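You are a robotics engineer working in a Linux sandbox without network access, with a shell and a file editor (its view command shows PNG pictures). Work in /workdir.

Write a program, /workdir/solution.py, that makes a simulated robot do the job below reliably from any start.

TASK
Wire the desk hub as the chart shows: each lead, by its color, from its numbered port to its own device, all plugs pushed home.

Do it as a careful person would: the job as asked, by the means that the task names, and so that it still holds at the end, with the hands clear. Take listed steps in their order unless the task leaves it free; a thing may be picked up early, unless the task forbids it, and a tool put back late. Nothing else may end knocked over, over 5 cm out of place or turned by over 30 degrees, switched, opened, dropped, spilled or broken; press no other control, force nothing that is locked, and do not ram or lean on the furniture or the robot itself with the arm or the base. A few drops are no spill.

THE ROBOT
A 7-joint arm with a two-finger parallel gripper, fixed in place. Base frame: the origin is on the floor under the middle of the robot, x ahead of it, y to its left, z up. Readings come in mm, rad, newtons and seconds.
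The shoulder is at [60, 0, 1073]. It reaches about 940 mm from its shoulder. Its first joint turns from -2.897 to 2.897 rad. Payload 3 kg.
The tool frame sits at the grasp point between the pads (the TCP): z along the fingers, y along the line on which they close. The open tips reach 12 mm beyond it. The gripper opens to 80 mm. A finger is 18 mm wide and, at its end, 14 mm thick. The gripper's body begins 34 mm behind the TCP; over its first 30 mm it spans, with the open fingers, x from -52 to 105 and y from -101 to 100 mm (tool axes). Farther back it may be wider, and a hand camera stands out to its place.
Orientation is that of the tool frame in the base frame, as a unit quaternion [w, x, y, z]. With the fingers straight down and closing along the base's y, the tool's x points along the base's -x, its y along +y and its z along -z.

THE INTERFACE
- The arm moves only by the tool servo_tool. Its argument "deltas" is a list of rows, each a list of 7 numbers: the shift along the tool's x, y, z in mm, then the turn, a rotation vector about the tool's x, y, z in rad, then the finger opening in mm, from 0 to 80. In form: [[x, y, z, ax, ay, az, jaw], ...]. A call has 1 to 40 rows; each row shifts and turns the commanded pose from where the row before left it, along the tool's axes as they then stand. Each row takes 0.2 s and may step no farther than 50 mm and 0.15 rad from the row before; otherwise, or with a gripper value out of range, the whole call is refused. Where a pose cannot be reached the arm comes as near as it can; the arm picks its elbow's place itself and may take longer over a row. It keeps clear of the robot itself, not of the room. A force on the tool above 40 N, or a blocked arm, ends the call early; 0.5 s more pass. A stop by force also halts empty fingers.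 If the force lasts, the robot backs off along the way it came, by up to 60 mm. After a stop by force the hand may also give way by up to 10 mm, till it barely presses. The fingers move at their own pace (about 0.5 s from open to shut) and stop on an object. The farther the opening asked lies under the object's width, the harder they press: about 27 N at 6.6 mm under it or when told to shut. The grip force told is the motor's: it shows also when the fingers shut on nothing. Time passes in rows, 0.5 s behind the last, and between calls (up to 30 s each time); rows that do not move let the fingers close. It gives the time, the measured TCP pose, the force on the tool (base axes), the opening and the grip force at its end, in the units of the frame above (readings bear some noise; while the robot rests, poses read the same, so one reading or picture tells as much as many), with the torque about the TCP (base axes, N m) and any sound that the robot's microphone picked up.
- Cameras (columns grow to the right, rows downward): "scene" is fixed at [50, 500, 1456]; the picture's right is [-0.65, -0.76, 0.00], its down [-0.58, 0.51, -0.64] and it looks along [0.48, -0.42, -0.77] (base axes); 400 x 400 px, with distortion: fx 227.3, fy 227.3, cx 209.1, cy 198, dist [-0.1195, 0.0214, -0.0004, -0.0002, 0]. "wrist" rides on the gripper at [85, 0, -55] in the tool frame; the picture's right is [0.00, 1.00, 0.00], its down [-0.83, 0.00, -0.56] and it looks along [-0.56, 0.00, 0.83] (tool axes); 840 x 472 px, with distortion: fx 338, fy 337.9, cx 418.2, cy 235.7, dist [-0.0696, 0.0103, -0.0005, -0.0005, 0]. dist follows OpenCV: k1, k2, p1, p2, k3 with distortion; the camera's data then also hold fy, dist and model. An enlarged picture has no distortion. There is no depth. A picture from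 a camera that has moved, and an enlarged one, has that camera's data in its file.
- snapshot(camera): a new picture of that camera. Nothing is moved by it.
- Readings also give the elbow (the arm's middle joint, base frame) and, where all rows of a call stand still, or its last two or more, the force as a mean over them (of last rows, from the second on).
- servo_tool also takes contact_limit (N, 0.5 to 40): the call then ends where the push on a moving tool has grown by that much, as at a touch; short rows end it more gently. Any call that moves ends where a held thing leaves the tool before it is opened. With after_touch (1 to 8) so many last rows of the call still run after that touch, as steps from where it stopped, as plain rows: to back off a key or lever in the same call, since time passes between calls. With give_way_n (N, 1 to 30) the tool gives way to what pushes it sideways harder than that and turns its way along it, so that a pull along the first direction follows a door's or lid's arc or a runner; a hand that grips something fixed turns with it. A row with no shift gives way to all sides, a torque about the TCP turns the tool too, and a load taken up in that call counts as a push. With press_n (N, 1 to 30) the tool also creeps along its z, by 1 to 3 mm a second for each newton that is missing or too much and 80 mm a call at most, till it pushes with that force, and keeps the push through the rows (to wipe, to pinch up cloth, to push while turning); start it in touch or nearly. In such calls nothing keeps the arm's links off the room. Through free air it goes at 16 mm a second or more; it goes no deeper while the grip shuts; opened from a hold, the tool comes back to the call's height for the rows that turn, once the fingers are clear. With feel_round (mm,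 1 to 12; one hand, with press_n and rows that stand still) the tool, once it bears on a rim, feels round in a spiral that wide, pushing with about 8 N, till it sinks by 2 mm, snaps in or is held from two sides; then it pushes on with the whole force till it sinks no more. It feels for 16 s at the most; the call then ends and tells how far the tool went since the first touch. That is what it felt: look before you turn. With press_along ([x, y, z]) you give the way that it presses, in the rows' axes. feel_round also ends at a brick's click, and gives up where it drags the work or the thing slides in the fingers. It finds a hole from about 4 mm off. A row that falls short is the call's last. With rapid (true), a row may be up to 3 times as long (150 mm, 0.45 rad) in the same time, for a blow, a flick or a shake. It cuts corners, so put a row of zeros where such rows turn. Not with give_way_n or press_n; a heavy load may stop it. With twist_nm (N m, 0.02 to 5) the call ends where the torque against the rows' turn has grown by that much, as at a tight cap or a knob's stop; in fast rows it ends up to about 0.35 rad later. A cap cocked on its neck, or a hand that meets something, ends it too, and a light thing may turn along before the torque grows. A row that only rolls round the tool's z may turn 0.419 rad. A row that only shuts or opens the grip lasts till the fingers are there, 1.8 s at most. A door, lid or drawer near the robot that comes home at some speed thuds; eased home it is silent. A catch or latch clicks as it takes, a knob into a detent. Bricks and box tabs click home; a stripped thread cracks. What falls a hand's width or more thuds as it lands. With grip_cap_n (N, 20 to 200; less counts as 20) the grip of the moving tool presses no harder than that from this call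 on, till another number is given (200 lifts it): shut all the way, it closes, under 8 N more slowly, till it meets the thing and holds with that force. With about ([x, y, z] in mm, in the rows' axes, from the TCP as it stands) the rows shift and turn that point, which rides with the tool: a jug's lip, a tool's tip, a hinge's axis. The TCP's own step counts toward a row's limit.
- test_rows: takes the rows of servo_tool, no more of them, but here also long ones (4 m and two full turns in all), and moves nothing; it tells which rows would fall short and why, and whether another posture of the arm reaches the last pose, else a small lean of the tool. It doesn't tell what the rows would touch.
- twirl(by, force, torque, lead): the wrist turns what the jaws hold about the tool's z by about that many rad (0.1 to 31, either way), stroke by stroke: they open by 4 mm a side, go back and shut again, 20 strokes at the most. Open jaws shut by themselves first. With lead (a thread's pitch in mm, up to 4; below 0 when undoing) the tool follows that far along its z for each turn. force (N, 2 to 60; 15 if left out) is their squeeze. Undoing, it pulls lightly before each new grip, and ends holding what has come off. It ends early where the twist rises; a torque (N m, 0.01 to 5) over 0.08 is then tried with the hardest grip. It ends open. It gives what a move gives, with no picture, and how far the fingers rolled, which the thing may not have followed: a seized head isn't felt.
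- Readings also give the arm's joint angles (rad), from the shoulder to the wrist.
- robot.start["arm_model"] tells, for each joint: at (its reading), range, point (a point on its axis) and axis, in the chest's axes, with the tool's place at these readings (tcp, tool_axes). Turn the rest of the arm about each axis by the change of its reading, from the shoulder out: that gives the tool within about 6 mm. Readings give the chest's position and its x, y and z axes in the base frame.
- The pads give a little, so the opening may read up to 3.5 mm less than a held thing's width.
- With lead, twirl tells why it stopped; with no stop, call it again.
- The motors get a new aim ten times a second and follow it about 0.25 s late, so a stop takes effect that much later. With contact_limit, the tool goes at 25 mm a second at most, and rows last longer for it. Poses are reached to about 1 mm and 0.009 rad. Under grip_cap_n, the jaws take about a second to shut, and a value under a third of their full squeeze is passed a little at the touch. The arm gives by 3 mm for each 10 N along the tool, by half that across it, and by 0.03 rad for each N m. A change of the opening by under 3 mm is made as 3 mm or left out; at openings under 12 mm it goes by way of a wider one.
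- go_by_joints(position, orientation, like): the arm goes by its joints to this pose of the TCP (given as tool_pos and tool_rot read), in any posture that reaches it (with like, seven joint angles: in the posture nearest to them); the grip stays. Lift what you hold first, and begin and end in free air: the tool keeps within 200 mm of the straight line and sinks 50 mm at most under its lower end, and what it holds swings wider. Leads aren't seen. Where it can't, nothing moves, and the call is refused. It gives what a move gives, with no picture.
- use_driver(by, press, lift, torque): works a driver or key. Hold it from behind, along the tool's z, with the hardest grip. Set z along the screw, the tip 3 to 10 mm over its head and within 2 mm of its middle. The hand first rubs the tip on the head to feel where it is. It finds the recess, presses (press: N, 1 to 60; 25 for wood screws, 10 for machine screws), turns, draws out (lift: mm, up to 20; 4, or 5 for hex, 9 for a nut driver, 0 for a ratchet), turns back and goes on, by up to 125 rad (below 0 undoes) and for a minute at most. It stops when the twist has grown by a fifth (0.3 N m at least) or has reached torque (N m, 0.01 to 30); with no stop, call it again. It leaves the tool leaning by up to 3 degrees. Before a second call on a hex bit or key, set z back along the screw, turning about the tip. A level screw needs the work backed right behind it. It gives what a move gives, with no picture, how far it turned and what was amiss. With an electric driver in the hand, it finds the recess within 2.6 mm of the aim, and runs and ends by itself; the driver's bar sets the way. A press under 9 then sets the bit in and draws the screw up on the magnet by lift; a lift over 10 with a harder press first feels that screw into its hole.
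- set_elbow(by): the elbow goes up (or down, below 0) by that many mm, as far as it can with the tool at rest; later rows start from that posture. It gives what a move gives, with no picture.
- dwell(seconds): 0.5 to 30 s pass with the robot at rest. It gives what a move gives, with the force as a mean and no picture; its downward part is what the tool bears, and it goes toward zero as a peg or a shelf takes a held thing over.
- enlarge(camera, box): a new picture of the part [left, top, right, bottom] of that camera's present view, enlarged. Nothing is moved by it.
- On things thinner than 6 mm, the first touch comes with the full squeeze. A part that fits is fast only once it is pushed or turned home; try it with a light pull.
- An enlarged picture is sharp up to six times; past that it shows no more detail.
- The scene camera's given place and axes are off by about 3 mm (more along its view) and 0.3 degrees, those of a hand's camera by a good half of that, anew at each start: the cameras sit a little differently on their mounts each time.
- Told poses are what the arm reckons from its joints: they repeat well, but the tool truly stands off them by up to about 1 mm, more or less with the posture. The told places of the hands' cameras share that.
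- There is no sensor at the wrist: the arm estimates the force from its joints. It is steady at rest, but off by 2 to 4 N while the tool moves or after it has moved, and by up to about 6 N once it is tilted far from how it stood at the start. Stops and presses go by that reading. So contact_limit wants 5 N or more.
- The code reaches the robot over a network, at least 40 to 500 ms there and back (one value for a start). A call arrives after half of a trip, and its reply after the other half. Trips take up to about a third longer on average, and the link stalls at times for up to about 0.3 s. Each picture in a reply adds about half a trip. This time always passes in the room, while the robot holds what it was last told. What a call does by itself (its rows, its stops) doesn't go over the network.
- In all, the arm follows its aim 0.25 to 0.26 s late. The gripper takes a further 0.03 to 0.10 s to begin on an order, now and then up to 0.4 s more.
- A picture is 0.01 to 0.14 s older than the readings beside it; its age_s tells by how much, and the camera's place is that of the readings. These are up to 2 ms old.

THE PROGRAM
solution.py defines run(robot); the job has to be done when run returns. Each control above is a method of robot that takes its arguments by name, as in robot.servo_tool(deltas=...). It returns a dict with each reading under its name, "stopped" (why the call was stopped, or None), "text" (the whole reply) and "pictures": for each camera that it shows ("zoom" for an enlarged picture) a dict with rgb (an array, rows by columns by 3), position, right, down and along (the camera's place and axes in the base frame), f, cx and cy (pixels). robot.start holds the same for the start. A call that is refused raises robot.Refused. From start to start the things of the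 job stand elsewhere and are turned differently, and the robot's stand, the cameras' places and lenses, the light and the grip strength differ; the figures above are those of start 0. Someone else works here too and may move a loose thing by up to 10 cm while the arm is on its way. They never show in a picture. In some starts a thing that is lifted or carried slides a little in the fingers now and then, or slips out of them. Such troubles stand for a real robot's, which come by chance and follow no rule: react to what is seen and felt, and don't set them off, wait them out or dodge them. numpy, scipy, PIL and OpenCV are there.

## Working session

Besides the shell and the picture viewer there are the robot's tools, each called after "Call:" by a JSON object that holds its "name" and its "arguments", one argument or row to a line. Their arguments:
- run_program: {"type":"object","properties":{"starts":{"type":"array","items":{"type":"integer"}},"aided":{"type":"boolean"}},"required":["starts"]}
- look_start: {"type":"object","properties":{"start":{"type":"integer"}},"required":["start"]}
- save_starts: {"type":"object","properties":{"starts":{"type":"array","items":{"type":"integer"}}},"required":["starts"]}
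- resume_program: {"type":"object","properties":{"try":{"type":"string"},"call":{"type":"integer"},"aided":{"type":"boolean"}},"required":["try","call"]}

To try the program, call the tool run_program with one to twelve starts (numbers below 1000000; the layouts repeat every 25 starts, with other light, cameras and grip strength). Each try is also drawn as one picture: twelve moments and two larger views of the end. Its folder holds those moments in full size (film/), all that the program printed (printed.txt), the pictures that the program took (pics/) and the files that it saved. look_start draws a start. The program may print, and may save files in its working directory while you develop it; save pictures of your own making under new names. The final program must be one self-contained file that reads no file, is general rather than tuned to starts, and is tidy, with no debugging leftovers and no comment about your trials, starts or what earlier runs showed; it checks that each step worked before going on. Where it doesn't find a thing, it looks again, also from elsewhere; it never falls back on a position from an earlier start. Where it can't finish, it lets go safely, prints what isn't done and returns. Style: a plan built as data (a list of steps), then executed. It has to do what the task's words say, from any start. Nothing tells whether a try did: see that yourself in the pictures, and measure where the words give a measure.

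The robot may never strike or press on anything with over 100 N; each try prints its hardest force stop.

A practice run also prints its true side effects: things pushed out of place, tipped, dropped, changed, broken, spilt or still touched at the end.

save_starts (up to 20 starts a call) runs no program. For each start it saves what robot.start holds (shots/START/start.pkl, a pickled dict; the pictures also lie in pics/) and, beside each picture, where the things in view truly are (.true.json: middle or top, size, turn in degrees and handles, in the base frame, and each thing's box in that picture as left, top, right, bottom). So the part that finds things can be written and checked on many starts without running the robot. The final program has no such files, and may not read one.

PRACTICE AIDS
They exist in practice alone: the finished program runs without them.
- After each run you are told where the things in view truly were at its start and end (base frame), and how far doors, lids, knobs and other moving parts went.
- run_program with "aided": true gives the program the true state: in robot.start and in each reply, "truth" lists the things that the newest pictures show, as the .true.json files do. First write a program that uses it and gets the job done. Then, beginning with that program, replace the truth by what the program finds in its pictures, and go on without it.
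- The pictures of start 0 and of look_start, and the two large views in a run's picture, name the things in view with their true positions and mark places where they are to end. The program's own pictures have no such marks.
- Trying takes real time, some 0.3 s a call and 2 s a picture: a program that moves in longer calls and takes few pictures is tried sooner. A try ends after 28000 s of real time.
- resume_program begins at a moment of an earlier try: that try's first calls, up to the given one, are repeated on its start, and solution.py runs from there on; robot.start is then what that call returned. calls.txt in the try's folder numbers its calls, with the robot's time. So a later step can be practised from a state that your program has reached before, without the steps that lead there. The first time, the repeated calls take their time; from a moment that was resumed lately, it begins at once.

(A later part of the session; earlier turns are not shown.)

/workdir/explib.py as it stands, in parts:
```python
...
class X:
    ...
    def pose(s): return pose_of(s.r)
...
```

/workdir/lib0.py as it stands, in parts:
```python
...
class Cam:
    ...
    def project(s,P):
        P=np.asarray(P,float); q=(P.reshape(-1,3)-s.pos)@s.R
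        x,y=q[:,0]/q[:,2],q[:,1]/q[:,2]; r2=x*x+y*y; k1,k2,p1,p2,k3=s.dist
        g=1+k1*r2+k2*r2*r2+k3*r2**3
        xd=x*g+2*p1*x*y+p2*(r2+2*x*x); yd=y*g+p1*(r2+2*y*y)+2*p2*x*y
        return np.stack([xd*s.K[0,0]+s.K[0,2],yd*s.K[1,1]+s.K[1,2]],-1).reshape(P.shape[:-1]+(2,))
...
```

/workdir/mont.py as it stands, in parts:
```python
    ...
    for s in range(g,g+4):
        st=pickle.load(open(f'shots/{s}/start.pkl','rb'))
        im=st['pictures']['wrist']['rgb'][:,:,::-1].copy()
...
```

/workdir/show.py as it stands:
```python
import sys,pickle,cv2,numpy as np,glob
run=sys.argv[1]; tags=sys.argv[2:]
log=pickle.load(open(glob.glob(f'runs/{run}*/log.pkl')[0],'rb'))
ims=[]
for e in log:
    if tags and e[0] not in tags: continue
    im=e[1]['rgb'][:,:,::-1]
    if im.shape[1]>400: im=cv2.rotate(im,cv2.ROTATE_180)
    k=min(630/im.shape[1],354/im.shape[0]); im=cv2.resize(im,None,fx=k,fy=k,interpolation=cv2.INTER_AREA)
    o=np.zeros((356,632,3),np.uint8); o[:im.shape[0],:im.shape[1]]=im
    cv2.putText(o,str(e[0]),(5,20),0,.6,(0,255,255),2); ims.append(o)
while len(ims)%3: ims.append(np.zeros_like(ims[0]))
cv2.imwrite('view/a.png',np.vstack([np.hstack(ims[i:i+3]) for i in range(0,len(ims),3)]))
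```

```bash
cd /workdir; cut -c1-190 runs/007_start0/printed.txt
```

```text
go err [-0.4  0.3  0.4] [-0.002  0.002  0.   ] [501.3, 325.8, 890.4] F [1.8, 1.7, -0.3] w 30.4 0.1 stop None t 3.6 {}
go err [ 0.4 -0.2  0.1] [-0.002  0.003 -0.   ] [563.8, 306.0, 825.6] F [3.0, 0.3, 1.4] w 30.4 0.0 stop None t 5.1 {}
go err [-0.   0.1 -0.4] [-0.002  0.003 -0.   ] [563.4, 306.3, 755.1] F [2.6, 0.3, 1.5] w 30.4 0.0 stop None t 6.9 {}
grip [563.3, 306.2, 755.0] F [2.6, 0.2, 1.7] w 16.3 27.4 stop None t 7.8 {'mean force': [2.55, 0.22, 1.66]}
go err [-0.  -0.1 -0.3] [-0.002  0.003 -0.   ] [563.4, 306.1, 805.2] F [2.3, 0.6, -0.7] w 16.3 27.6 stop None t 9.4 {}
go err [-0.   0.2 -0.3] [-0.     0.001 -0.004] [547.0, 370.9, 800.7] F [1.0, -0.1, 0.6] w 16.3 27.1 stop None t 10.9 {}
go err [-0.6  0.1 -0.1] [-0.     0.001 -0.006] [560.6, 384.9, 785.9] F [1.6, 0.2, 1.5] w 16.3 27.1 stop None t 12.3 {}
red wide plug 0 0 from [-36.4   0.1  -0.4] to [-25.6   0.2  -0.4] F [-2.7 -0.  -1. ]
red wide plug -4 0 from [-36.5  -4.2   0.2] to [-27.3  -4.   -0.4] F [-8.9 -0.7  1. ]
red wide plug -3 0 from [-36.6  -2.7   0.2] to [-27.3  -3.   -0.8] F [-10.1   0.5   1. ]
red wide plug -2 0 from [-37.3  -1.4  -0.4] to [-27.4  -2.    0.1] F [-7.7  1.   2.2]
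red wide plug -1 0 from [-37.1  -1.    0.7] to [-26.5  -0.5  -0.1] F [-7.2 -0.2  1.1]
red wide plug 1 0 from [-36.9   1.1   0.4] to [-26.5   1.2  -0.4] F [-4.9  0.5 -0.8]
red wide plug 2 0 from [-37.3   2.1   1. ] to [-27.3   2.1   0.2] F [-5.6  1.2  1.2]
red wide plug 3 0 from [-37.6   2.9   0.1] to [-27.4   3.1   0.5] F [-4.3  1.5 -1. ]
red wide plug 4 0 from [-37.8   4.1   0.7] to [-27.4   3.8   0.7] F [-5.6  0.8  0.7]
red wide plug 0 -4 from [-38.6   0.4  -3. ] to [-27.3  -0.1  -3.3] F [-4.3  0.1 -0.4]
red wide plug 0 -3 from [-38.7  -0.   -1.8] to [-26.9  -0.5  -2.3] F [-1.6  0.4  0.7]
red wide plug 0 -2 from [-38.8  -0.3  -0.5] to [-27.2   0.3  -0.4] F [-1.8 -0.7  0.5]
red wide plug 0 -1 from [-38.8  -0.4   0.3] to [-27.4   0.4   0.2] F [-0.6 -0.6  0.6]
red wide plug 0 1 from [-39.4  -0.3   2.3] to [-28.1   0.3   2. ] F [-1.4  0.1  1.2]
red wide plug 0 2 from [-40.    0.8   3.3] to [-27.5   0.3   4. ] F [-2.  -0.5  0. ]
red wide plug 0 3 from [-39.5   0.1   4.6] to [-28.1  -0.1   4. ] F [-1.7 -0.  -0.2]
red wide plug 0 4 from [-40.2   0.5   5.2] to [-28.6   0.1   5.6] F [-3.5 -0.1  0.9]
go err [-3.7 -2.9  1.7] [-0.     0.001 -0.004] [557.5, 381.9, 787.7] F [2.7, 0.5, 1.8] w 16.3 27.1 stop None t 69.0 {}
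go err [-6.  -6.3  1.1] [-0.004  0.006 -0.007] [573.6, 396.9, 787.1] F [-7.0, -7.7, 3.5] w 16.3 27.0 stop None t 71.5 {'heard': 'snap'}
[-18.67426547  84.82035021  47.1       ] [-10.39358996  -0.51311576   3.5       ]
clock: 71.5
tool_pos: [573.6, 396.9, 787.1]
tool_rot: [0.157, -0.373, 0.912, 0.065]
force: [-7.0, -7.7, 3.5]
wrist_torque: [-0.03, 0.0, -0.02]
width: 16.3
gripper_force: 27.0
joint angles: [0.55, 0.68
zero err [-5.8 -6.2  1.1] [-0.004  0.006 -0.007] [573.8, 397.0, 787.1] F [-6.8, -7.7, 3.6] w 16.3 27.2 stop None t 72.2 {'mean force': [-6.86, -7.65, 3.6]}
[-18.46201035  84.75000988  47.1       ] [-10.25192199  -0.65429007   3.6       ]
back3 err [-3.8 -4.   1. ] [-0.002  0.005 -0.004] [573.7, 397.0, 787.0] F [-1.7, -2.0, 0.0] w 16.3 27.1 stop None t 73.0 {}
[-18.53284433  84.82059703  47.        ] [-2.61592087 -0.21669801  0.        ]
grip [574.4, 397.8, 786.8] F [1.6, 0.0, 0.8] w 26.2 0.0 stop None t 74.0 {'mean force': [0.57, -0.61, 0.81]}
[-17.47230919  84.8931588   46.8       ]
go err [-3.3 -3.4  1.2] [-0.     0.003  0.002] [552.9, 376.5, 847.2] F [1.0, -0.2, 1.3] w 26.2 0.0 stop None t 75.3 {}
{'name': 'red wide plug', 'centre': [576.0, 400.0, 777.0], 'size': [17.0, 11.0, 49.0], 'yaw': -45.0, 'tilt': 87, 'foot_top_z': [770.0, 784.0]}
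go err [-2.8 -3.1  1.7] [ 0.001 -0.003 -0.006] [371.9, 517.6, 827.2] F [3.1, 0.8, 2.1] w 30.1 0.2 stop None t 77.6 {}
go err [-3.6 -2.7  1. ] [ 0.    -0.001 -0.002] [371.1, 518.0, 756.5] F [1.7, 1.9, 1.2] w 30.1 0.0 stop None t 79.4 {}
grip [371.4, 517.2, 756.6] F [1.7, 1.9, 1.6] w 13.2 26.5 stop None t 80.3 {'mean force': [1.6, 1.83, 1.57]}
go err [-3.7 -3.5  0.9] [-0.     0.001 -0.002] [371.0, 517.2, 806.4] F [1.0, 1.3, -2.0] w 13.2 27.0 stop None t 81.9 {}
go err [-3.8 -2.7  1.6] [0.003 0.005 0.003] [425.4, 486.3, 802.6] F [1.4, 0.9, 0.2] w 13.2 26.6 stop None t 83.5 {}
go err [-3.2 -3.1  1.1] [0.    0.003 0.   ] [440.1, 500.0, 787.1] F [1.0, 0.0, 0.6] w 13.2 27.0 stop None t 84.6 {}
yellow small plug 0 0 from [-40.6   0.1   1. ] to [-30.7   0.5   1.3] F [-5.9  1.   2.1]
yellow small plug -4 0 from [-40.2  -4.2   0.7] to [-32.3  -3.4   0.5] F [-11.5  -1.9   0.7]
yellow small plug -3 0 from [-41.3  -2.7   1.1] to [-32.   -2.4   1.1] F [-10.6   1.    2.1]
yellow small plug -2 0 from [-41.   -1.2   1.3] to [-32.3  -1.5   1.3] F [-11.   -0.9   0.6]
yellow small plug -1 0 from [-41.5  -0.6   1.7] to [-32.3  -0.9   1. ] F [-7.5  0.4  2.8]
yellow small plug 1 0 from [-41.2   1.7   1.6] to [-31.1   1.3   1.6] F [-4.8  0.3  0.2]
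yellow small plug 2 0 from [-41.9   2.2   1.9] to [-31.5   2.    1.5] F [-5.   1.6  0.5]
yellow small plug 3 0 from [-42.3   3.2   2.1] to [-31.8   2.9   1.9] F [-4.2  0.1  0.6]
yellow small plug 4 0 from [-43.2   4.2   1.7] to [-31.8   4.1   1.8] F [-5.4  1.1  0.1]
yellow small plug 0 -4 from [-42.3   0.4  -1.9] to [-31.9   0.3  -1.7] F [-5.4 -0.8 -0.1]
yellow small plug 0 -3 from [-43.    0.2  -0.7] to [-31.7   0.5  -1. ] F [-2.6 -0.5 -1.2]
yellow small plug 0 -2 from [-43.6   0.4   0.7] to [-32.2   0.3   1. ] F [-2.1  1.   0.8]
yellow small plug 0 -1 from [-43.4   0.3   1.4] to [-32.   0.   1.] F [-2.3  0.1  0. ]
yellow small plug 0 1 from [-43.9   0.4   3. ] to [-32.    0.7   3.6] F [-1.5 -1.1  1.1]
yellow small plug 0 2 from [-43.9   1.    4.4] to [-32.8   0.3   4.6] F [-1.6 -0.1  0.6]
yellow small plug 0 3 from [-44.5   0.6   6.4] to [-32.8   0.3   6.1] F [-2.   0.8  0.5]
yellow small plug 0 4 from [-44.8   0.3   6.9] to [-33.3   0.    6.4] F [-2.1  0.2  0.4]
go err [-6.6 -6.   2.6] [ 0.     0.003 -0.   ] [436.7, 497.1, 788.6] F [1.6, 1.9, 1.4] w 13.2 27.3 stop None t 141.2 {}
go err [-11.  -10.1   2.1] [-0.007  0.009 -0.   ] [450.7, 511.3, 788.1] F [-12.8, -11.6, 4.6] w 13.2 26.3 stop None t 143.7 {'heard': 'snap'}
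[-24.97752384 252.60604368  48.1       ] [-17.25486014   0.81841399   4.6       ]
clock: 143.7
tool_pos: [450.7, 511.3, 788.1]
tool_rot: [0.155, -0.376, 0.911, 0.065]
force: [-12.8, -11.6, 4.6]
wrist_torque: [-0.08, 0.19, -0.01]
width: 13.2
gripper_force: 26.3
joint angles: [0.956,
zero err [-11.1 -10.1   2. ] [-0.007  0.009 -0.   ] [450.6, 511.3, 788.0] F [-12.9, -11.4, 4.2] w 13.2 27.2 stop None t 144.4 {'mean force': [-12.94, -11.47, 4.2]}
[-25.04835783 252.67663084  48.        ] [-17.18451981   1.03066911   4.2       ]
back3 err [-8.9 -8.   2. ] [-0.005  0.01  -0.   ] [450.7, 511.3, 788.0] F [-6.7, -4.4, 2.1] w 13.2 27.1 stop None t 145.2 {}
[-24.97752384 252.60604368  48.        ] [-7.85171182  1.61264424  2.1       ]
grip [450.7, 511.3, 788.1] F [0.6, 0.8, 1.3] w 26.2 0.0 stop None t 146.6 {'mean force': [0.43, 0.72, 1.32]}
[-24.97752384 252.60604368  48.1       ]
go err [-7.5 -6.4  2.5] [ 0.     0.003 -0.   ] [430.9, 491.7, 848.5] F [2.0, 1.8, -0.9] w 26.2 0.0 stop None t 147.8 {}
{'name': 'yellow small plug', 'centre': [457.0, 518.0, 776.0], 'size': [14.0, 11.0, 46.0], 'yaw': -45.0, 'tilt': 90, 'foot_top_z': [770.0, 782.0]}
go err [-7.3 -6.2  3. ] [-0.001 -0.003 -0.001] [398.8, 366.8, 828.5] F [2.0, 1.2, 0.5] w 30.1 0.0 stop None t 149.6 {}
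go err [-7.4 -6.5  2.3] [-0.001 -0.003 -0.004] [398.7, 366.5, 757.8] F [2.8, -0.2, 2.9] w 30.1 0.1 stop None t 151.3 {}
grip [398.7, 366.6, 757.9] F [2.8, -0.2, 3.0] w 13.0 26.9 stop None t 152.3 {'mean force': [2.85, -0.16, 3.0]}
go err [-7.3 -7.   2.1] [-0.004 -0.002 -0.002] [398.8, 366.0, 807.6] F [3.1, 0.9, 0.1] w 13.0 27.2 stop None t 153.8 {}
go err [-6.5 -5.7  2.4] [-0.     0.007  0.005] [484.4, 421.3, 803.4] F [1.4, 1.2, -0.7] w 13.0 26.8 stop None t 155.8 {}
go err [-7.  -6.6  2.2] [-0.     0.007  0.005] [498.1, 434.5, 788.2] F [0.6, 0.9, 0.8] w 13.0 27.4 stop None t 156.9 {}
white small plug 0 0 from [-45.7   0.2   2.4] to [-34.4   0.5   2. ] F [-3.1 -0.3 -0.7]
white small plug -4 0 from [-45.2  -3.6   2.4] to [-36.2  -4.    1.9] F [-13.9  -0.2   2.3]
white small plug -3 0 from [-45.   -2.5   2.6] to [-34.8  -1.5   2.4] F [-10.2   2.7   0.6]
white small plug -2 0 from [-43.9  -2.2   3. ] to [-34.6  -0.6   2. ] F [-9.9  1.1  1.8]
white small plug -1 0 from [-45.   -0.6   2.4] to [-34.2  -0.2   2.3] F [-7.6  0.6  0.3]
white small plug 1 0 from [-44.9   1.4   2.4] to [-34.4   1.3   2.3] F [-6.7  0.2  0.6]
white small plug 2 0 from [-45.1   2.6   2.8] to [-34.7   1.8   2.3] F [-5.4  0.7 -1.3]
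white small plug 3 0 from [-45.3   3.3   3.6] to [-36.1   3.7   2.9] F [-8.5  0.8  1.7]
white small plug 4 0 from [-46.    3.9   2.9] to [-36.3   4.5   2.4] F [-9.5 -0.9  2.5]
white small plug 0 -4 from [-45.8  -0.1  -1.2] to [-35.8   0.8  -0.6] F [-7.  -1.4  1.1]
white small plug 0 -3 from [-45.3   0.2   0.1] to [-35.4   0.5   0.4] F [-9.2 -0.6  2.2]
white small plug 0 -2 from [-45.1  -0.1   1.4] to [-34.6   0.7   0.9] F [-8.2 -0.3  1.7]
white small plug 0 -1 from [-44.6   0.    2.7] to [-33.7   0.8   1.9] F [-5.  -0.4  1.1]
white small plug 0 1 from [-44.7   0.    4.5] to [-35.    0.7   3.5] F [-7.  -0.1  0.2]
white small plug 0 2 from [-44.3   0.2   6. ] to [-35.    0.7   3.7] F [-8.1 -0.8  0.6]
white small plug 0 3 from [-44.4   0.    6.3] to [-35.9   0.6   5.9] F [-13.2   0.3   2.3]
white small plug 0 4 from [-43.8   0.3   7.7] to [-35.9   0.7   7. ] F [-12.3  -0.4   2.2]
go err [-5.5 -5.1  3.5] [-0.004 -0.    -0.003] [499.6, 436.0, 789.5] F [3.3, 1.7, 1.2] w 13.0 26.5 stop None t 217.9 {}
go err [-12.  -11.6   2.2] [-0.012  0.009  0.003] [511.5, 447.9, 788.2] F [-0.7, -2.9, 0.1] w 13.0 27.3 stop stopped in row 9: the force on the tool changed by as much as was asked; the comm
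[-26.66271929 164.78030647  48.2       ] [-2.54286544 -1.56007543  0.1       ]
clock: 220.8
tool_pos: [511.5, 447.9, 788.2]
tool_rot: [0.154, -0.378, 0.911, 0.063]
force: [-0.7, -2.9, 0.1]
wrist_torque: [0.08, 0.18, 0.03]
width: 13.0
gripper_force: 27.3
joint angles: [0.744, 0.6
zero err [-0.4  0.2 -0.6] [ 0.003 -0.002 -0.004] [511.1, 448.1, 787.6] F [0.8, 0.0, -4.0] w 13.0 27.2 stop None t 221.5 {}
[-26.80488091 165.20432306  47.6       ] [ 0.56667187 -0.56469726 -4.        ]
back3 err [ 1.7  2.3 -0.5] [ 0.007 -0.007 -0.004] [511.1, 448.1, 787.7] F [5.9, 5.1, -6.5] w 13.0 26.6 stop None t 222.3 {}
[-26.80488091 165.20432306  47.7       ] [ 7.77915005 -0.55210909 -6.5       ]
grip [511.2, 448.2, 787.8] F [1.6, 0.8, 0.1] w 26.0 0.0 stop None t 223.8 {'mean force': [1.39, 0.45, -0.17]}
[-26.66345977 165.20456989  47.8       ]
go err [ 0.1 -0.3  1.1] [ 0.008 -0.009 -0.004] [488.2, 424.3, 849.3] F [2.1, 2.2, -1.2] w 26.0 0.1 stop None t 225.0 {}
{'name': 'white small plug', 'centre': [520.0, 457.0, 775.0], 'size': [14.0, 11.0, 50.0], 'yaw': -45.0, 'tilt': 92, 'foot_top_z': [769.0, 782.0]}
```

```bash
cd /workdir
python3 - <<'E'
from lib0 import *
D=dict(pickle.load(open('runs/004_start0/log.pkl','rb')))
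h=np.radians(44.9); O=np.array([646.7,350,740.]); f=np.array([np.cos(h),np.sin(h),0]); l=np.array([-f[1],f[0],0]);U=np.array([0,0,1.])
def cam(t): return Cam(list(D[t]['pictures'].values())[0])
def rect(c,o,a,b,ar,br,k):
    A,B=np.meshgrid(np.arange(ar[0],ar[1],np.sign(ar[1]-ar[0])/k),np.arange(br[0],br[1],np.sign(br[1]-br[0])/k))
    uv=c.project(o+A[...,None]*a+B[...,None]*b).astype(np.float32)
    im=cv2.remap(c.rgb[:,:,::-1],uv[...,0],uv[...,1],cv2.INTER_CUBIC)
    for v in range(-400,401,20):
        x=int((v-ar[0])*k*np.sign(ar[1]-ar[0])); cv2.line(im,(x,0),(x,6 if v%100 else 14),(0,255,255),1)
        y=int((v-br[0])*k*np.sign(br[1]-br[0])); 
        for xx in range(0,im.shape[1],200): cv2.line(im,(xx,y),(xx+(6 if v%100 else 14),y),(0,255,255),1)
    return im
ims=[rect(cam(t),O,l,U,(400,-400),(150,-10),2.3) for t in('top','shut','front-280')]
ims.append(rect(cam('top'),O+65*U,l,f,(400,-400),(120,-20),2.3))
cv2.imwrite('view/a.png',np.vstack(ims))
E
```

```text
(no output)
```

View /workdir/view/a.png

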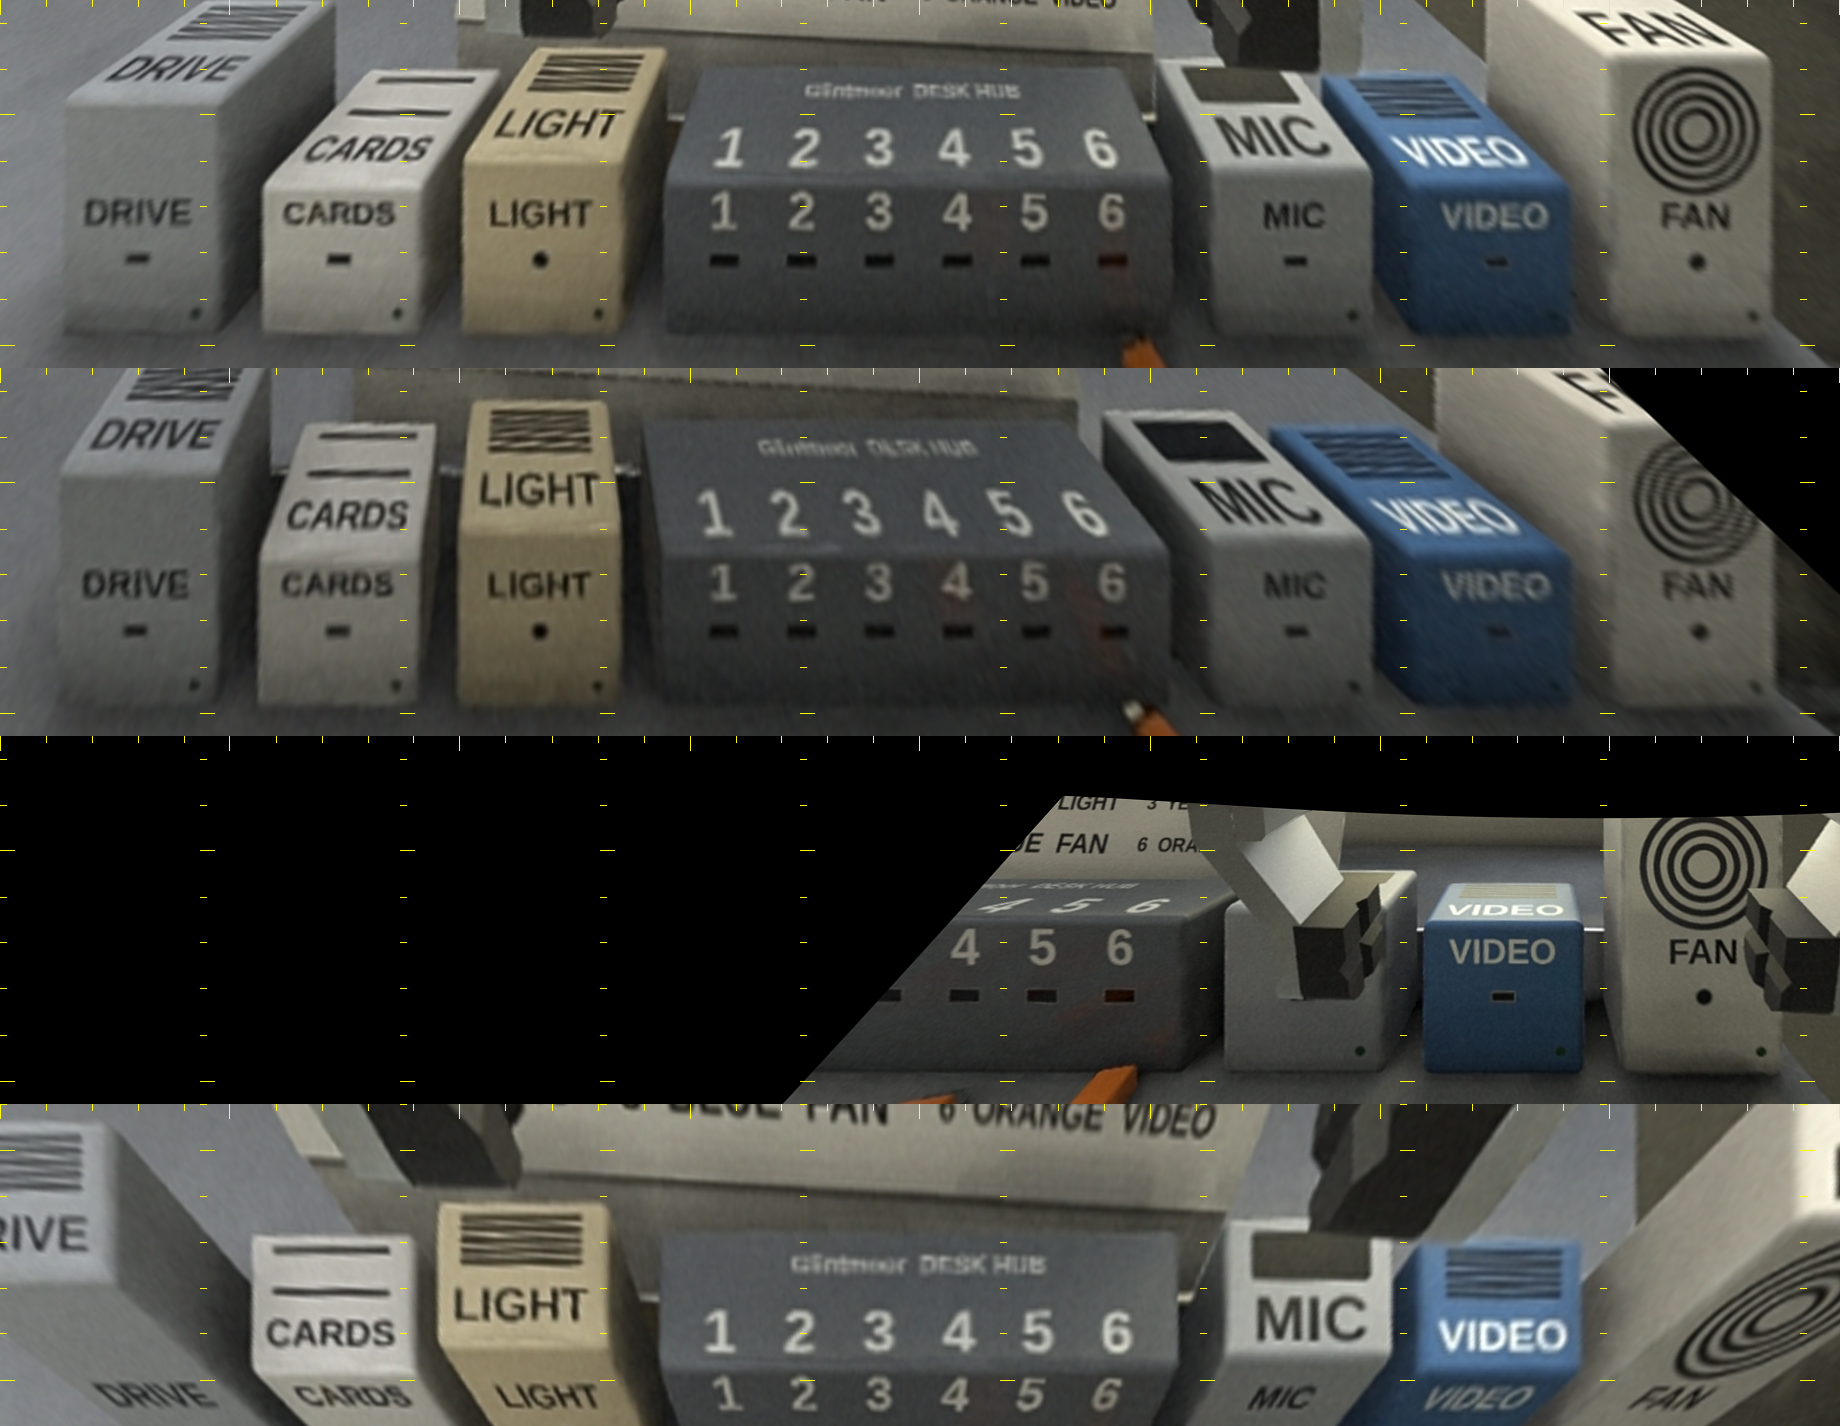

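```bash
cd /workdir; mkdir -p src; cat > src/a_base.py <<'E'
"""Wire the desk hub as its chart shows, with the hand camera and a two-finger gripper."""
from dataclasses import dataclass, replace
from itertools import product

import cv2
import numpy as np
from scipy import ndimage
from scipy.optimize import least_squares, linear_sum_assignment, minimize
from scipy.spatial.transform import Rotation

UP = np.array([0.0, 0.0, 1.0])
SHOULDER = np.array([60.0, 0.0, 1073.0])
DESK_Z = 740.0  # Usual desk height; refined from the sockets.

# The hub and its devices stand in a row with their faces in one plane. Rig axes, in mm:
# x into the faces, y to the left, z up from the desk, the origin under the hub's face.
SOCKET_Z = 36.0
BOX_DEPTH = 66.0
HUB_HALF_WIDTH, HUB_HEIGHT, DEVICE_HALF_WIDTH = 110.0, 72.0, 35.0
DIGIT_ROW_X = 14.0


@dataclass(frozen=True)
class Socket:
    name: str
    y: float
    size: tuple  # Width and height of the dark opening.
    box_height: float
    end: str  # Which plug of a lead it takes.
    tip: float  # Length of that plug's metal tip.


PORTS = [Socket(f"port {n}", 119.0 - 34 * n, (12.6, 5.0), HUB_HEIGHT, "wide", 9.0) for n in range(1, 7)]
DEVICES = [
    Socket("DRIVE", 340.0, (9.4, 3.8), 105.0, "small", 6.5),
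    Socket("CARDS", 252.0, (9.4, 3.8), 70.0, "small", 6.5),
    Socket("LIGHT", 164.0, (6.4, 6.4), 82.0, "small", 10.0),
    Socket("MIC", -164.0, (9.4, 3.8), 77.0, "small", 6.5),
    Socket("VIDEO", -252.0, (9.4, 3.8), 70.0, "small", 6.5),
    Socket("FAN", -340.0, (6.4, 6.4), 125.0, "small", 10.0),
]
SOCKETS = PORTS + DEVICES
BOXES = [(0.0, HUB_HALF_WIDTH, HUB_HEIGHT)] + [(d.y, DEVICE_HALF_WIDTH, d.box_height) for d in DEVICES]


# ---------------------------------------------------------------- geometry


def turn_about(axis, angle):
    return Rotation.from_rotvec(np.eye(3)[axis] * angle).as_matrix()


def wrap(angle):
    return (angle + np.pi) % (2 * np.pi) - np.pi


def grid(*axes):
    return np.stack(np.meshgrid(*axes, indexing="ij"), -1)


@dataclass(frozen=True)
class Pose:
    p: np.ndarray
    R: np.ndarray

    def __matmul__(self, other):
        return Pose(self.p + self.R @ other.p, self.R @ other.R)

    def inverse(self):
        return Pose(-self.R.T @ self.p, self.R.T)

    def apply(self, points):
        return np.asarray(points, float) @ self.R.T + self.p

    def shifted(self, x=0.0, y=0.0, z=0.0):
        return Pose(self.p + [x, y, z], self.R)

    @property
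    def yaw(self):
        return np.arctan2(-self.R[0, 1], self.R[1, 1])


def level_pose(p, yaw=0.0):
    return Pose(np.array(p, float), turn_about(2, yaw))


def hand_pose(p, yaw=0.0, tilt=0.0):
    """Fingers down and leaning toward the heading yaw by tilt degrees, the camera behind them."""
    return Pose(np.array(p, float), turn_about(2, yaw) @ turn_about(1, np.pi - np.radians(tilt)))


class View:
    """A picture with its camera, placed in a frame of choice."""

    def __init__(self, picture, frame=None):
        self.rgb = np.asarray(picture["rgb"], np.float32)
        axes = np.array([picture["right"], picture["down"], picture["along"]], float).T
        self.pose = Pose(np.array(picture["position"], float), Rotation.from_matrix(axes).as_matrix())
        if frame is not None:
            self.pose = frame.inverse() @ self.pose
        self.focal = np.array([picture["f"], picture.get("fy", picture["f"])], float)
        self.centre = np.array([picture["cx"], picture["cy"]], float)
        self.dist = np.array(picture.get("dist", np.zeros(5)), float)

    def project(self, points):
        """Pixels of points; those behind the camera or far off its axis land outside the picture."""
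        q = (np.asarray(points, float) - self.pose.p) @ self.pose.R
        depth = np.maximum(q[..., 2], 1e-3)
        x, y = np.clip(q[..., 0] / depth, -9, 9), np.clip(q[..., 1] / depth, -9, 9)
        k1, k2, p1, p2, k3 = self.dist
        r2 = x * x + y * y
        gain = 1 + r2 * (k1 + r2 * (k2 + r2 * k3))
        u = x * gain + 2 * p1 * x * y + p2 * (r2 + 2 * x * x)
        v = y * gain + p1 * (r2 + 2 * y * y) + 2 * p2 * x * y
        pixels = np.stack([u, v], -1) * self.focal + self.centre
        return np.where((r2 < 4)[..., None], pixels, -1e3)

    def inside(self, pixels, margin=0):
        rows, cols = self.rgb.shape[:2]
        return ((pixels >= margin) & (pixels <= [cols - 1 - margin, rows - 1 - margin])).all(-1)

    def sample(self, points, image=None):
        return sample(self.rgb if image is None else image, self.project(points))

    def log_gray(self, blur=0.6):
        return np.log(cv2.GaussianBlur(self.rgb.mean(2), (0, 0), blur) + 6)


def sample(image, pixels):
    """Values of an image at an array of sub-pixel places; zero outside it."""
    flat = pixels.reshape(-1, 2).astype(np.float32)
    count, cols = len(flat), 4096
    padded = np.zeros((-(-count // cols) * cols, 2), np.float32)
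    padded[:count] = flat
    values = cv2.remap(image, padded.reshape(-1, cols, 2), None, cv2.INTER_LINEAR)
    return values.reshape(-1, *image.shape[2:])[:count].reshape(pixels.shape[:-1] + image.shape[2:])
E
cat > src/b_rig.py <<'E'


# ---------------------------------------------------------------- finding the hub


def spot_hub(view):
    """Rough rig pose from the row of six bright digits on the hub's top, and its contrast."""
    cell = 2.5
    span = np.arange(-1000, 1000, cell)
    points = grid(span + SHOULDER[0], span, [DESK_Z + HUB_HEIGHT])[:, :, 0]
    pixels = view.project(points)
    seen = view.inside(pixels) & (np.linalg.norm(points - view.pose.p, axis=-1) < 750)
    seen = ndimage.binary_erosion(seen, iterations=3)
    bright = cv2.GaussianBlur(sample(view.log_gray(), pixels), (0, 0), 4 / cell)
    peaks = np.argwhere(seen & (bright == ndimage.maximum_filter(bright, 3)))
    yaws = np.radians(np.arange(0, 180, 1.5))
    steps = np.arange(-1, 12) * 17 / cell
    along = np.stack([-np.sin(yaws), np.cos(yaws)], -1)
    best = (0.0, None)
    for sign in (1, -1):
        teeth = peaks[:, None, None] + sign * along[:, None] * steps[:, None]
        values = sample(bright, teeth[..., ::-1])
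        score = (values[..., 1::2] - np.maximum(values[..., 0:-1:2], values[..., 2::2])).min(-1)
        score[sample(seen.astype(np.float32), teeth[..., ::-1]).min(-1) < 0.99] = 0
        i, j = np.unravel_index(score.argmax(), score.shape)
        if score[i, j] > best[0]:
            middle = teeth[i, j, 6] * cell + span[0]
            yaw = yaws[j] + np.pi * (middle @ [np.cos(yaws[j]), np.sin(yaws[j])] < 0)
            row = level_pose([middle[0] + SHOULDER[0], middle[1], DESK_Z], yaw)
            best = (score[i, j], row @ level_pose([-DIGIT_ROW_X, 0, 0]))
    return best
E
cat > t_spot.py <<'E'
import pickle,time
exec(open('src/a_base.py').read()+open('src/b_rig.py').read())
ims=[]
for s in range(30):
    st=pickle.load(open(f'shots/{s}/start.pkl','rb'))
    v=View(st['pictures']['wrist']); t=time.time(); sc,rig=spot_hub(v)
    im=v.rgb[:,:,::-1].astype(np.uint8).copy()
    if rig is not None:
        d=rig.p-SHOULDER; tp=np.array(st['tool_pos'])-SHOULDER
        print(s,round(sc,3),rig.p.round(),np.degrees(wrap(rig.yaw)).round(),'az',np.degrees(np.arctan2(d[1],d[0])).round(),'toolaz',np.degrees(np.arctan2(tp[1],tp[0])).round(),'r',np.hypot(*d[:2]).round(),round(time.time()-t,1))
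        for k in SOCKETS:
            uv=v.project(rig.apply([0,k.y,36])); cv2.circle(im,tuple(int(a) for a in uv),5,(0,255,0),2)
    im=cv2.resize(cv2.rotate(im,1),None,fx=.45,fy=.45,interpolation=cv2.INTER_AREA); cv2.putText(im,f'{s} {sc:.2f}',(5,20),0,.6,(0,255,255),2); ims.append(im)
cv2.imwrite('view/a.png',np.vstack([np.hstack(ims[i:i+5]) for i in range(0,30,5)]))
E
python3 t_spot.py
```

```text
0 0.087 [ 527. -322.  740.] -6.0 az -35.0 toolaz -10.0 r 567.0 0.2
1 0.315 [681. 385. 740.] 48.0 az 32.0 toolaz 54.0 r 731.0 0.2
2 0.33 [681. 313. 740.] 47.0 az 27.0 toolaz 65.0 r 696.0 0.2
3 0.332 [260. 654. 740.] 92.0 az 73.0 toolaz 114.0 r 684.0 0.1
4 0.283 [611. 315. 740.] 48.0 az 30.0 toolaz 34.0 r 635.0 0.1
5 0.279 [641. 350. 740.] 48.0 az 31.0 toolaz 36.0 r 679.0 0.2
6 0.044 [423.   1. 740.] 42.0 az 0.0 toolaz 14.0 r 363.0 0.2
7 0.029 [342. 233. 740.] 60.0 az 40.0 toolaz 59.0 r 365.0 0.2
8 0.022 [ 485. -534.  740.] -132.0 az -51.0 toolaz -55.0 r 682.0 0.1
9 0.019 [395. -31. 740.] -8.0 az -5.0 toolaz 24.0 r 336.0 0.2
10 0.016 [103. 666. 740.] 58.0 az 86.0 toolaz 117.0 r 668.0 0.2
11 0.243 [681. 313. 740.] 48.0 az 27.0 toolaz 20.0 r 696.0 0.2
12 0.339 [677. 381. 740.] 47.0 az 32.0 toolaz 65.0 r 725.0 0.1
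13 0.305 [ 312. -540.  740.] -45.0 az -65.0 toolaz -107.0 r 596.0 0.1
14 0.264 [609. 460. 740.] 43.0 az 40.0 toolaz 81.0 r 716.0 0.1
15 0.313 [680. 384. 740.] 47.0 az 32.0 toolaz 31.0 r 729.0 0.1
16 0.317 [262. 651. 740.] 90.0 az 73.0 toolaz 81.0 r 682.0 0.2
17 0.053 [437. 243. 740.] 60.0 az 33.0 toolaz 49.0 r 448.0 0.1
18 0.337 [ 609. -160.  740.] 2.0 az -16.0 toolaz 39.0 r 572.0 0.1
19 0.308 [647. 344. 740.] 47.0 az 30.0 toolaz 3.0 r 680.0 0.2
20 0.328 [313. 658. 740.] 93.0 az 69.0 toolaz 108.0 r 705.0 0.1
21 0.344 [645. 276. 740.] 47.0 az 25.0 toolaz 69.0 r 647.0 0.1
22 0.023 [607. 396. 740.] 52.0 az 36.0 toolaz 83.0 r 675.0 0.1
23 0.328 [603. 239. 740.] 3.0 az 24.0 toolaz 21.0 r 593.0 0.1
24 0.274 [616. 383. 740.] 48.0 az 35.0 toolaz 72.0 r 675.0 0.1
25 0.327 [647. 349. 740.] 47.0 az 31.0 toolaz 58.0 r 683.0 0.1
26 0.302 [683. 382. 740.] 45.0 az 32.0 toolaz 72.0 r 731.0 0.1
27 0.28 [677. 316. 740.] 47.0 az 27.0 toolaz 56.0 r 693.0 0.1
28 0.284 [260. 651. 740.] 90.0 az 73.0 toolaz 77.0 r 681.0 0.1
29 0.279 [611. 315. 740.] 48.0 az 30.0 toolaz 23.0 r 635.0 0.1
```

View /workdir/view/a.png

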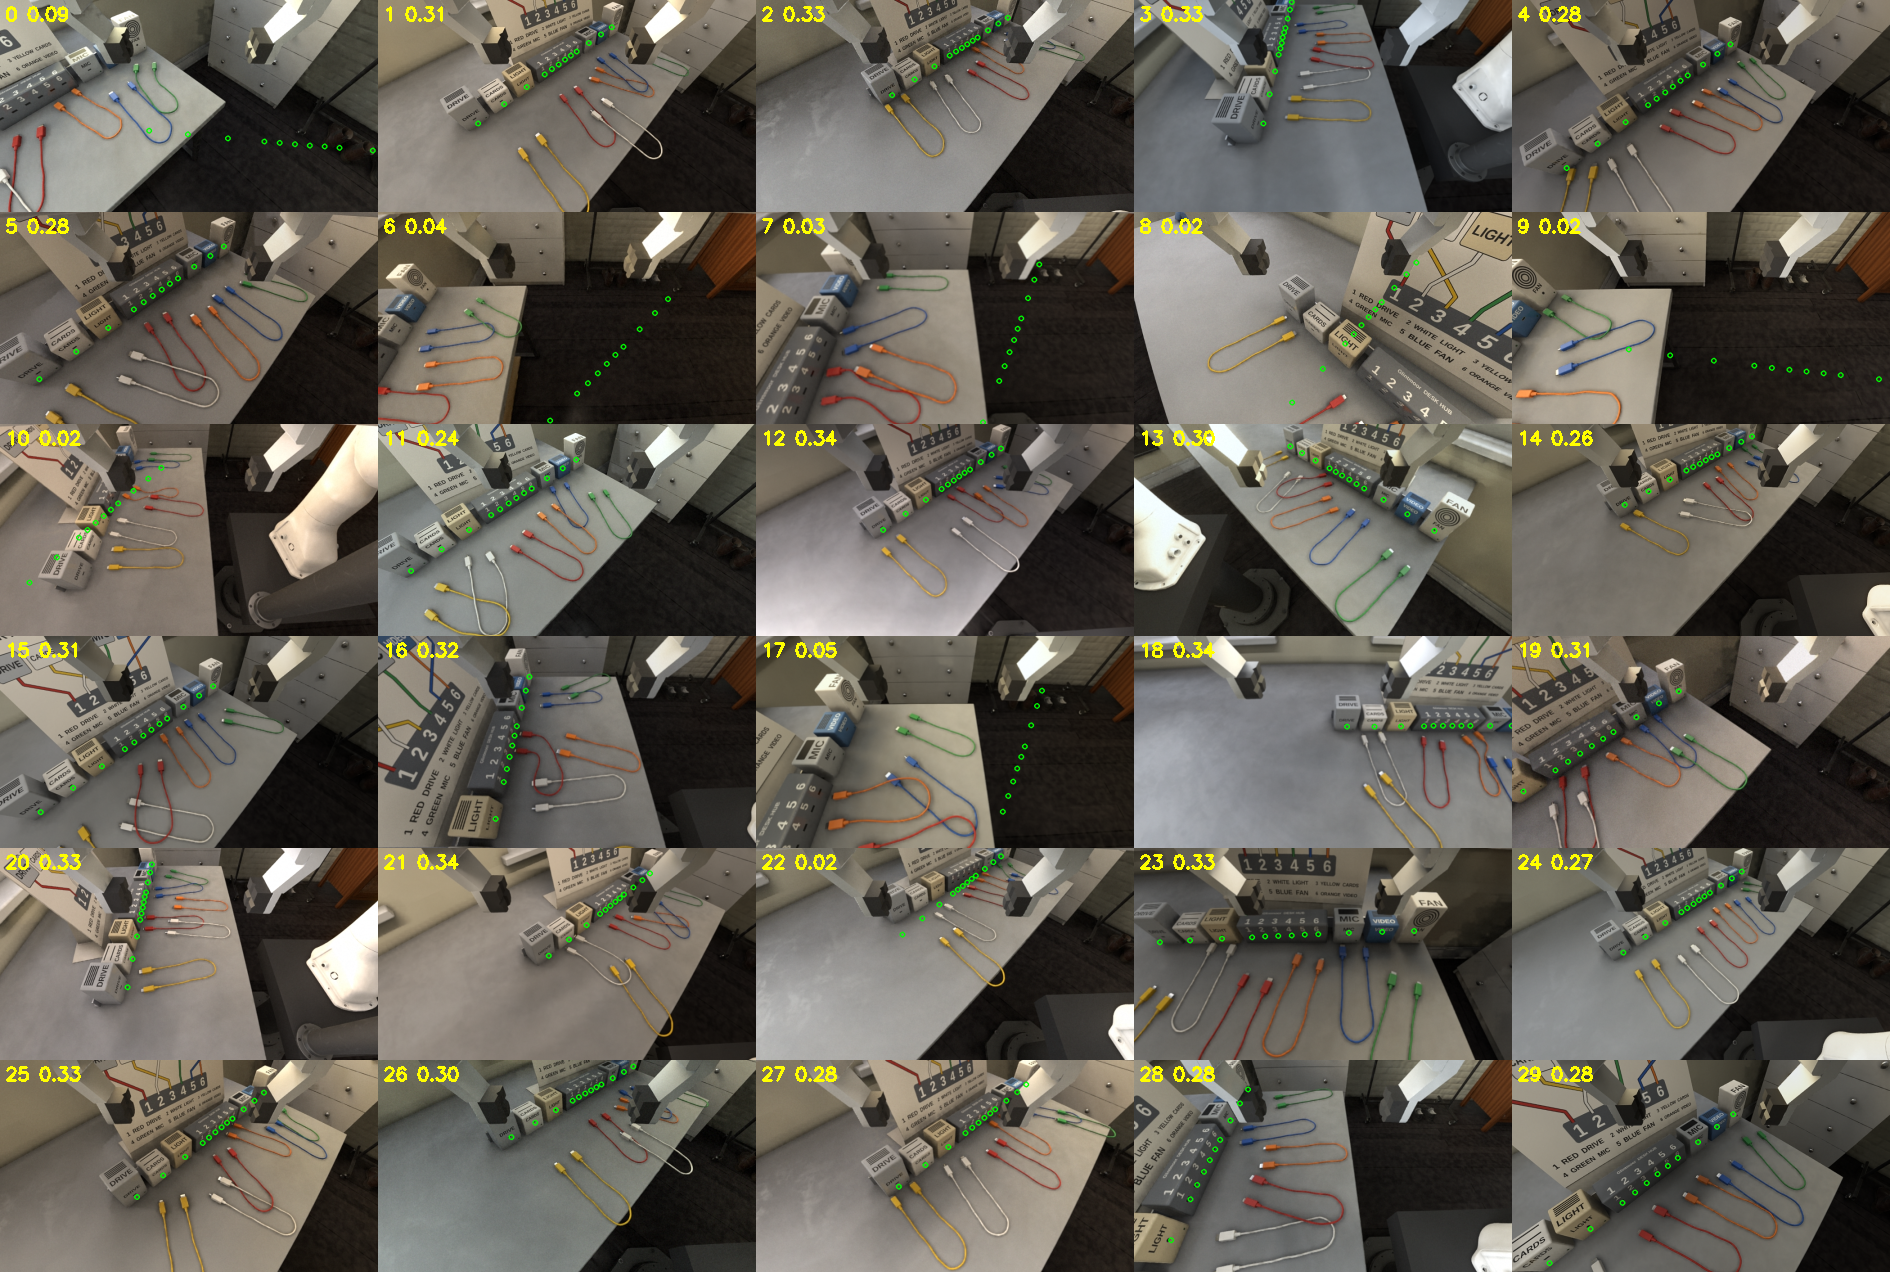

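```bash
cd /workdir; cat > src/e_arm.py <<'E'


# ---------------------------------------------------------------- the arm


class Arm:
    """Absolute moves and pictures, in a frame of choice, on top of the robot's relative rows."""

    def __init__(self, robot):
        self.robot = robot
        self.reading = robot.start
        self.frame = level_pose([0, 0, 0])
        self.jaw = float(np.clip(robot.start["width"], 0, 80))
        self._aim = self._measured()  # Estimate of the commanded pose, in the base frame.

    def _measured(self):
        w, x, y, z = self.reading["tool_rot"]
        return Pose(np.array(self.reading["tool_pos"], float), Rotation.from_quat([x, y, z, w]).as_matrix())

    @property
    def pose(self):
        return self.frame.inverse() @ self._measured()

    @property
    def aim(self):
        return self.frame.inverse() @ self._aim

    @property
    def force(self):
        return self.frame.R.T @ np.array(self.reading["force"], float)

    @property
    def width(self):
        return self.reading["width"]

    def _rows(self, poses, step, turn):
        rows, last = [], self._aim
        for pose in poses:
            goal = self.frame @ pose
            spin = Rotation.from_matrix(last.R.T @ goal.R).as_rotvec()
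            count = int(max(np.linalg.norm(goal.p - last.p) / step, np.linalg.norm(spin) / turn)) + 1
            for i in range(count):
                axes = last.R @ Rotation.from_rotvec(spin * i / count).as_matrix()
                rows.append([*(axes.T @ (goal.p - last.p) / count), *(spin / count), self.jaw])
            last = goal
        return np.array(rows).tolist()

    def _trust_reading(self, weight):
        now = self._measured()
        spin = Rotation.from_matrix(now.R @ self._aim.R.T).as_rotvec()
        self._aim = Pose(self._aim.p + weight * (now.p - self._aim.p),
                         Rotation.from_rotvec(weight * spin).as_matrix() @ self._aim.R)

    def push(self, *poses, step=35.0, turn=0.12, **options):
        """Command a path on which contact is expected; returns the sounds heard on the way."""
        rows, heard = self._rows(poses, step, turn), ""
        self._aim = self.frame @ poses[-1]
        for first in range(0, len(rows), 40):
            self.reading = self.robot.servo_tool(deltas=rows[first:first + 40], **options)
            heard += str(self.reading.get("heard", ""))
            if self.reading["stopped"]:
                self._trust_reading(1.0)
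                break
        return heard

    def move(self, *poses, within=3.0, **options):
        """Follow a free path; True if the tool ends within so many mm of its last pose."""
        goal = poses[-1]
        for path in (poses, [goal], [goal]):
            self.push(*path, **options)
            miss = np.linalg.norm(self.pose.p - goal.p)
            twist = Rotation.from_matrix(self.pose.R @ goal.R.T).magnitude()
            if self.reading["stopped"]:
                return False
            self._trust_reading(1.0 if miss > 1.6 or twist > 0.02 else 0.4)
            if miss <= within and twist <= 0.03:
                return True
        return False

    def can_reach(self, *poses):
        rows = self._rows(poses, 400.0, 0.8)
        return self.robot.test_rows(deltas=rows)

    def set_jaw(self, opening):
        self.jaw = float(opening)
        self.push(self.aim)

    def look(self):
        return View(self.robot.snapshot(camera="wrist")["pictures"]["wrist"], self.frame)
E
cat > exp5.py <<'E'
import pickle
def run(robot):
    arm=Arm(robot); log={}
    def keep(tag):
        r=robot.snapshot(camera='wrist'); log[tag]=(r['pictures']['wrist'],arm._measured().p,arm._measured().R,arm.width,r.get('truth')); return View(r['pictures']['wrist'])
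    d=arm.pose.p-SHOULDER; az=np.arctan2(d[1],d[0])
    sc,rig=spot_hub(View(robot.start['pictures']['wrist']))
    for off in (25,70,-20):
        if sc>0.18: break
        a=az-np.sign(az)*np.radians(off)
        arm.move(hand_pose(SHOULDER+[400*np.cos(a),400*np.sin(a),-10],a,10))
        sc,rig=spot_hub(keep(f'around{off}')); print(off,sc)
    arm.frame=rig; log['rig']=(rig.p,rig.R); print(rig.p,np.degrees(rig.yaw))
    print(arm.move(hand_pose([-190,0,330],0,40)),arm.reading['joint angles']); keep('chart')
    for y in (0,250,-250):
        print(arm.move(hand_pose([-100,y,130],0,20)),arm.reading['joint angles']); keep(f'front{y}')
    for t in (30,33):
        print('FAN',t,arm.can_reach(hand_pose([-25,-340,46],0,t))['text'])
    for i,(x,y,z) in enumerate([(-210,-330,170),(-120,-170,160),(-210,0,180),(-120,170,160),(-210,330,170)]):
        print(arm.move(hand_pose([x,y,z],0,-5)),arm.reading['joint angles']); keep(f'survey{i}')
    pickle.dump(log,open('log.pkl','wb'))
E
cat src/a_base.py src/b_rig.py src/e_arm.py exp5.py > solution.py
```

```text
(no output)
```

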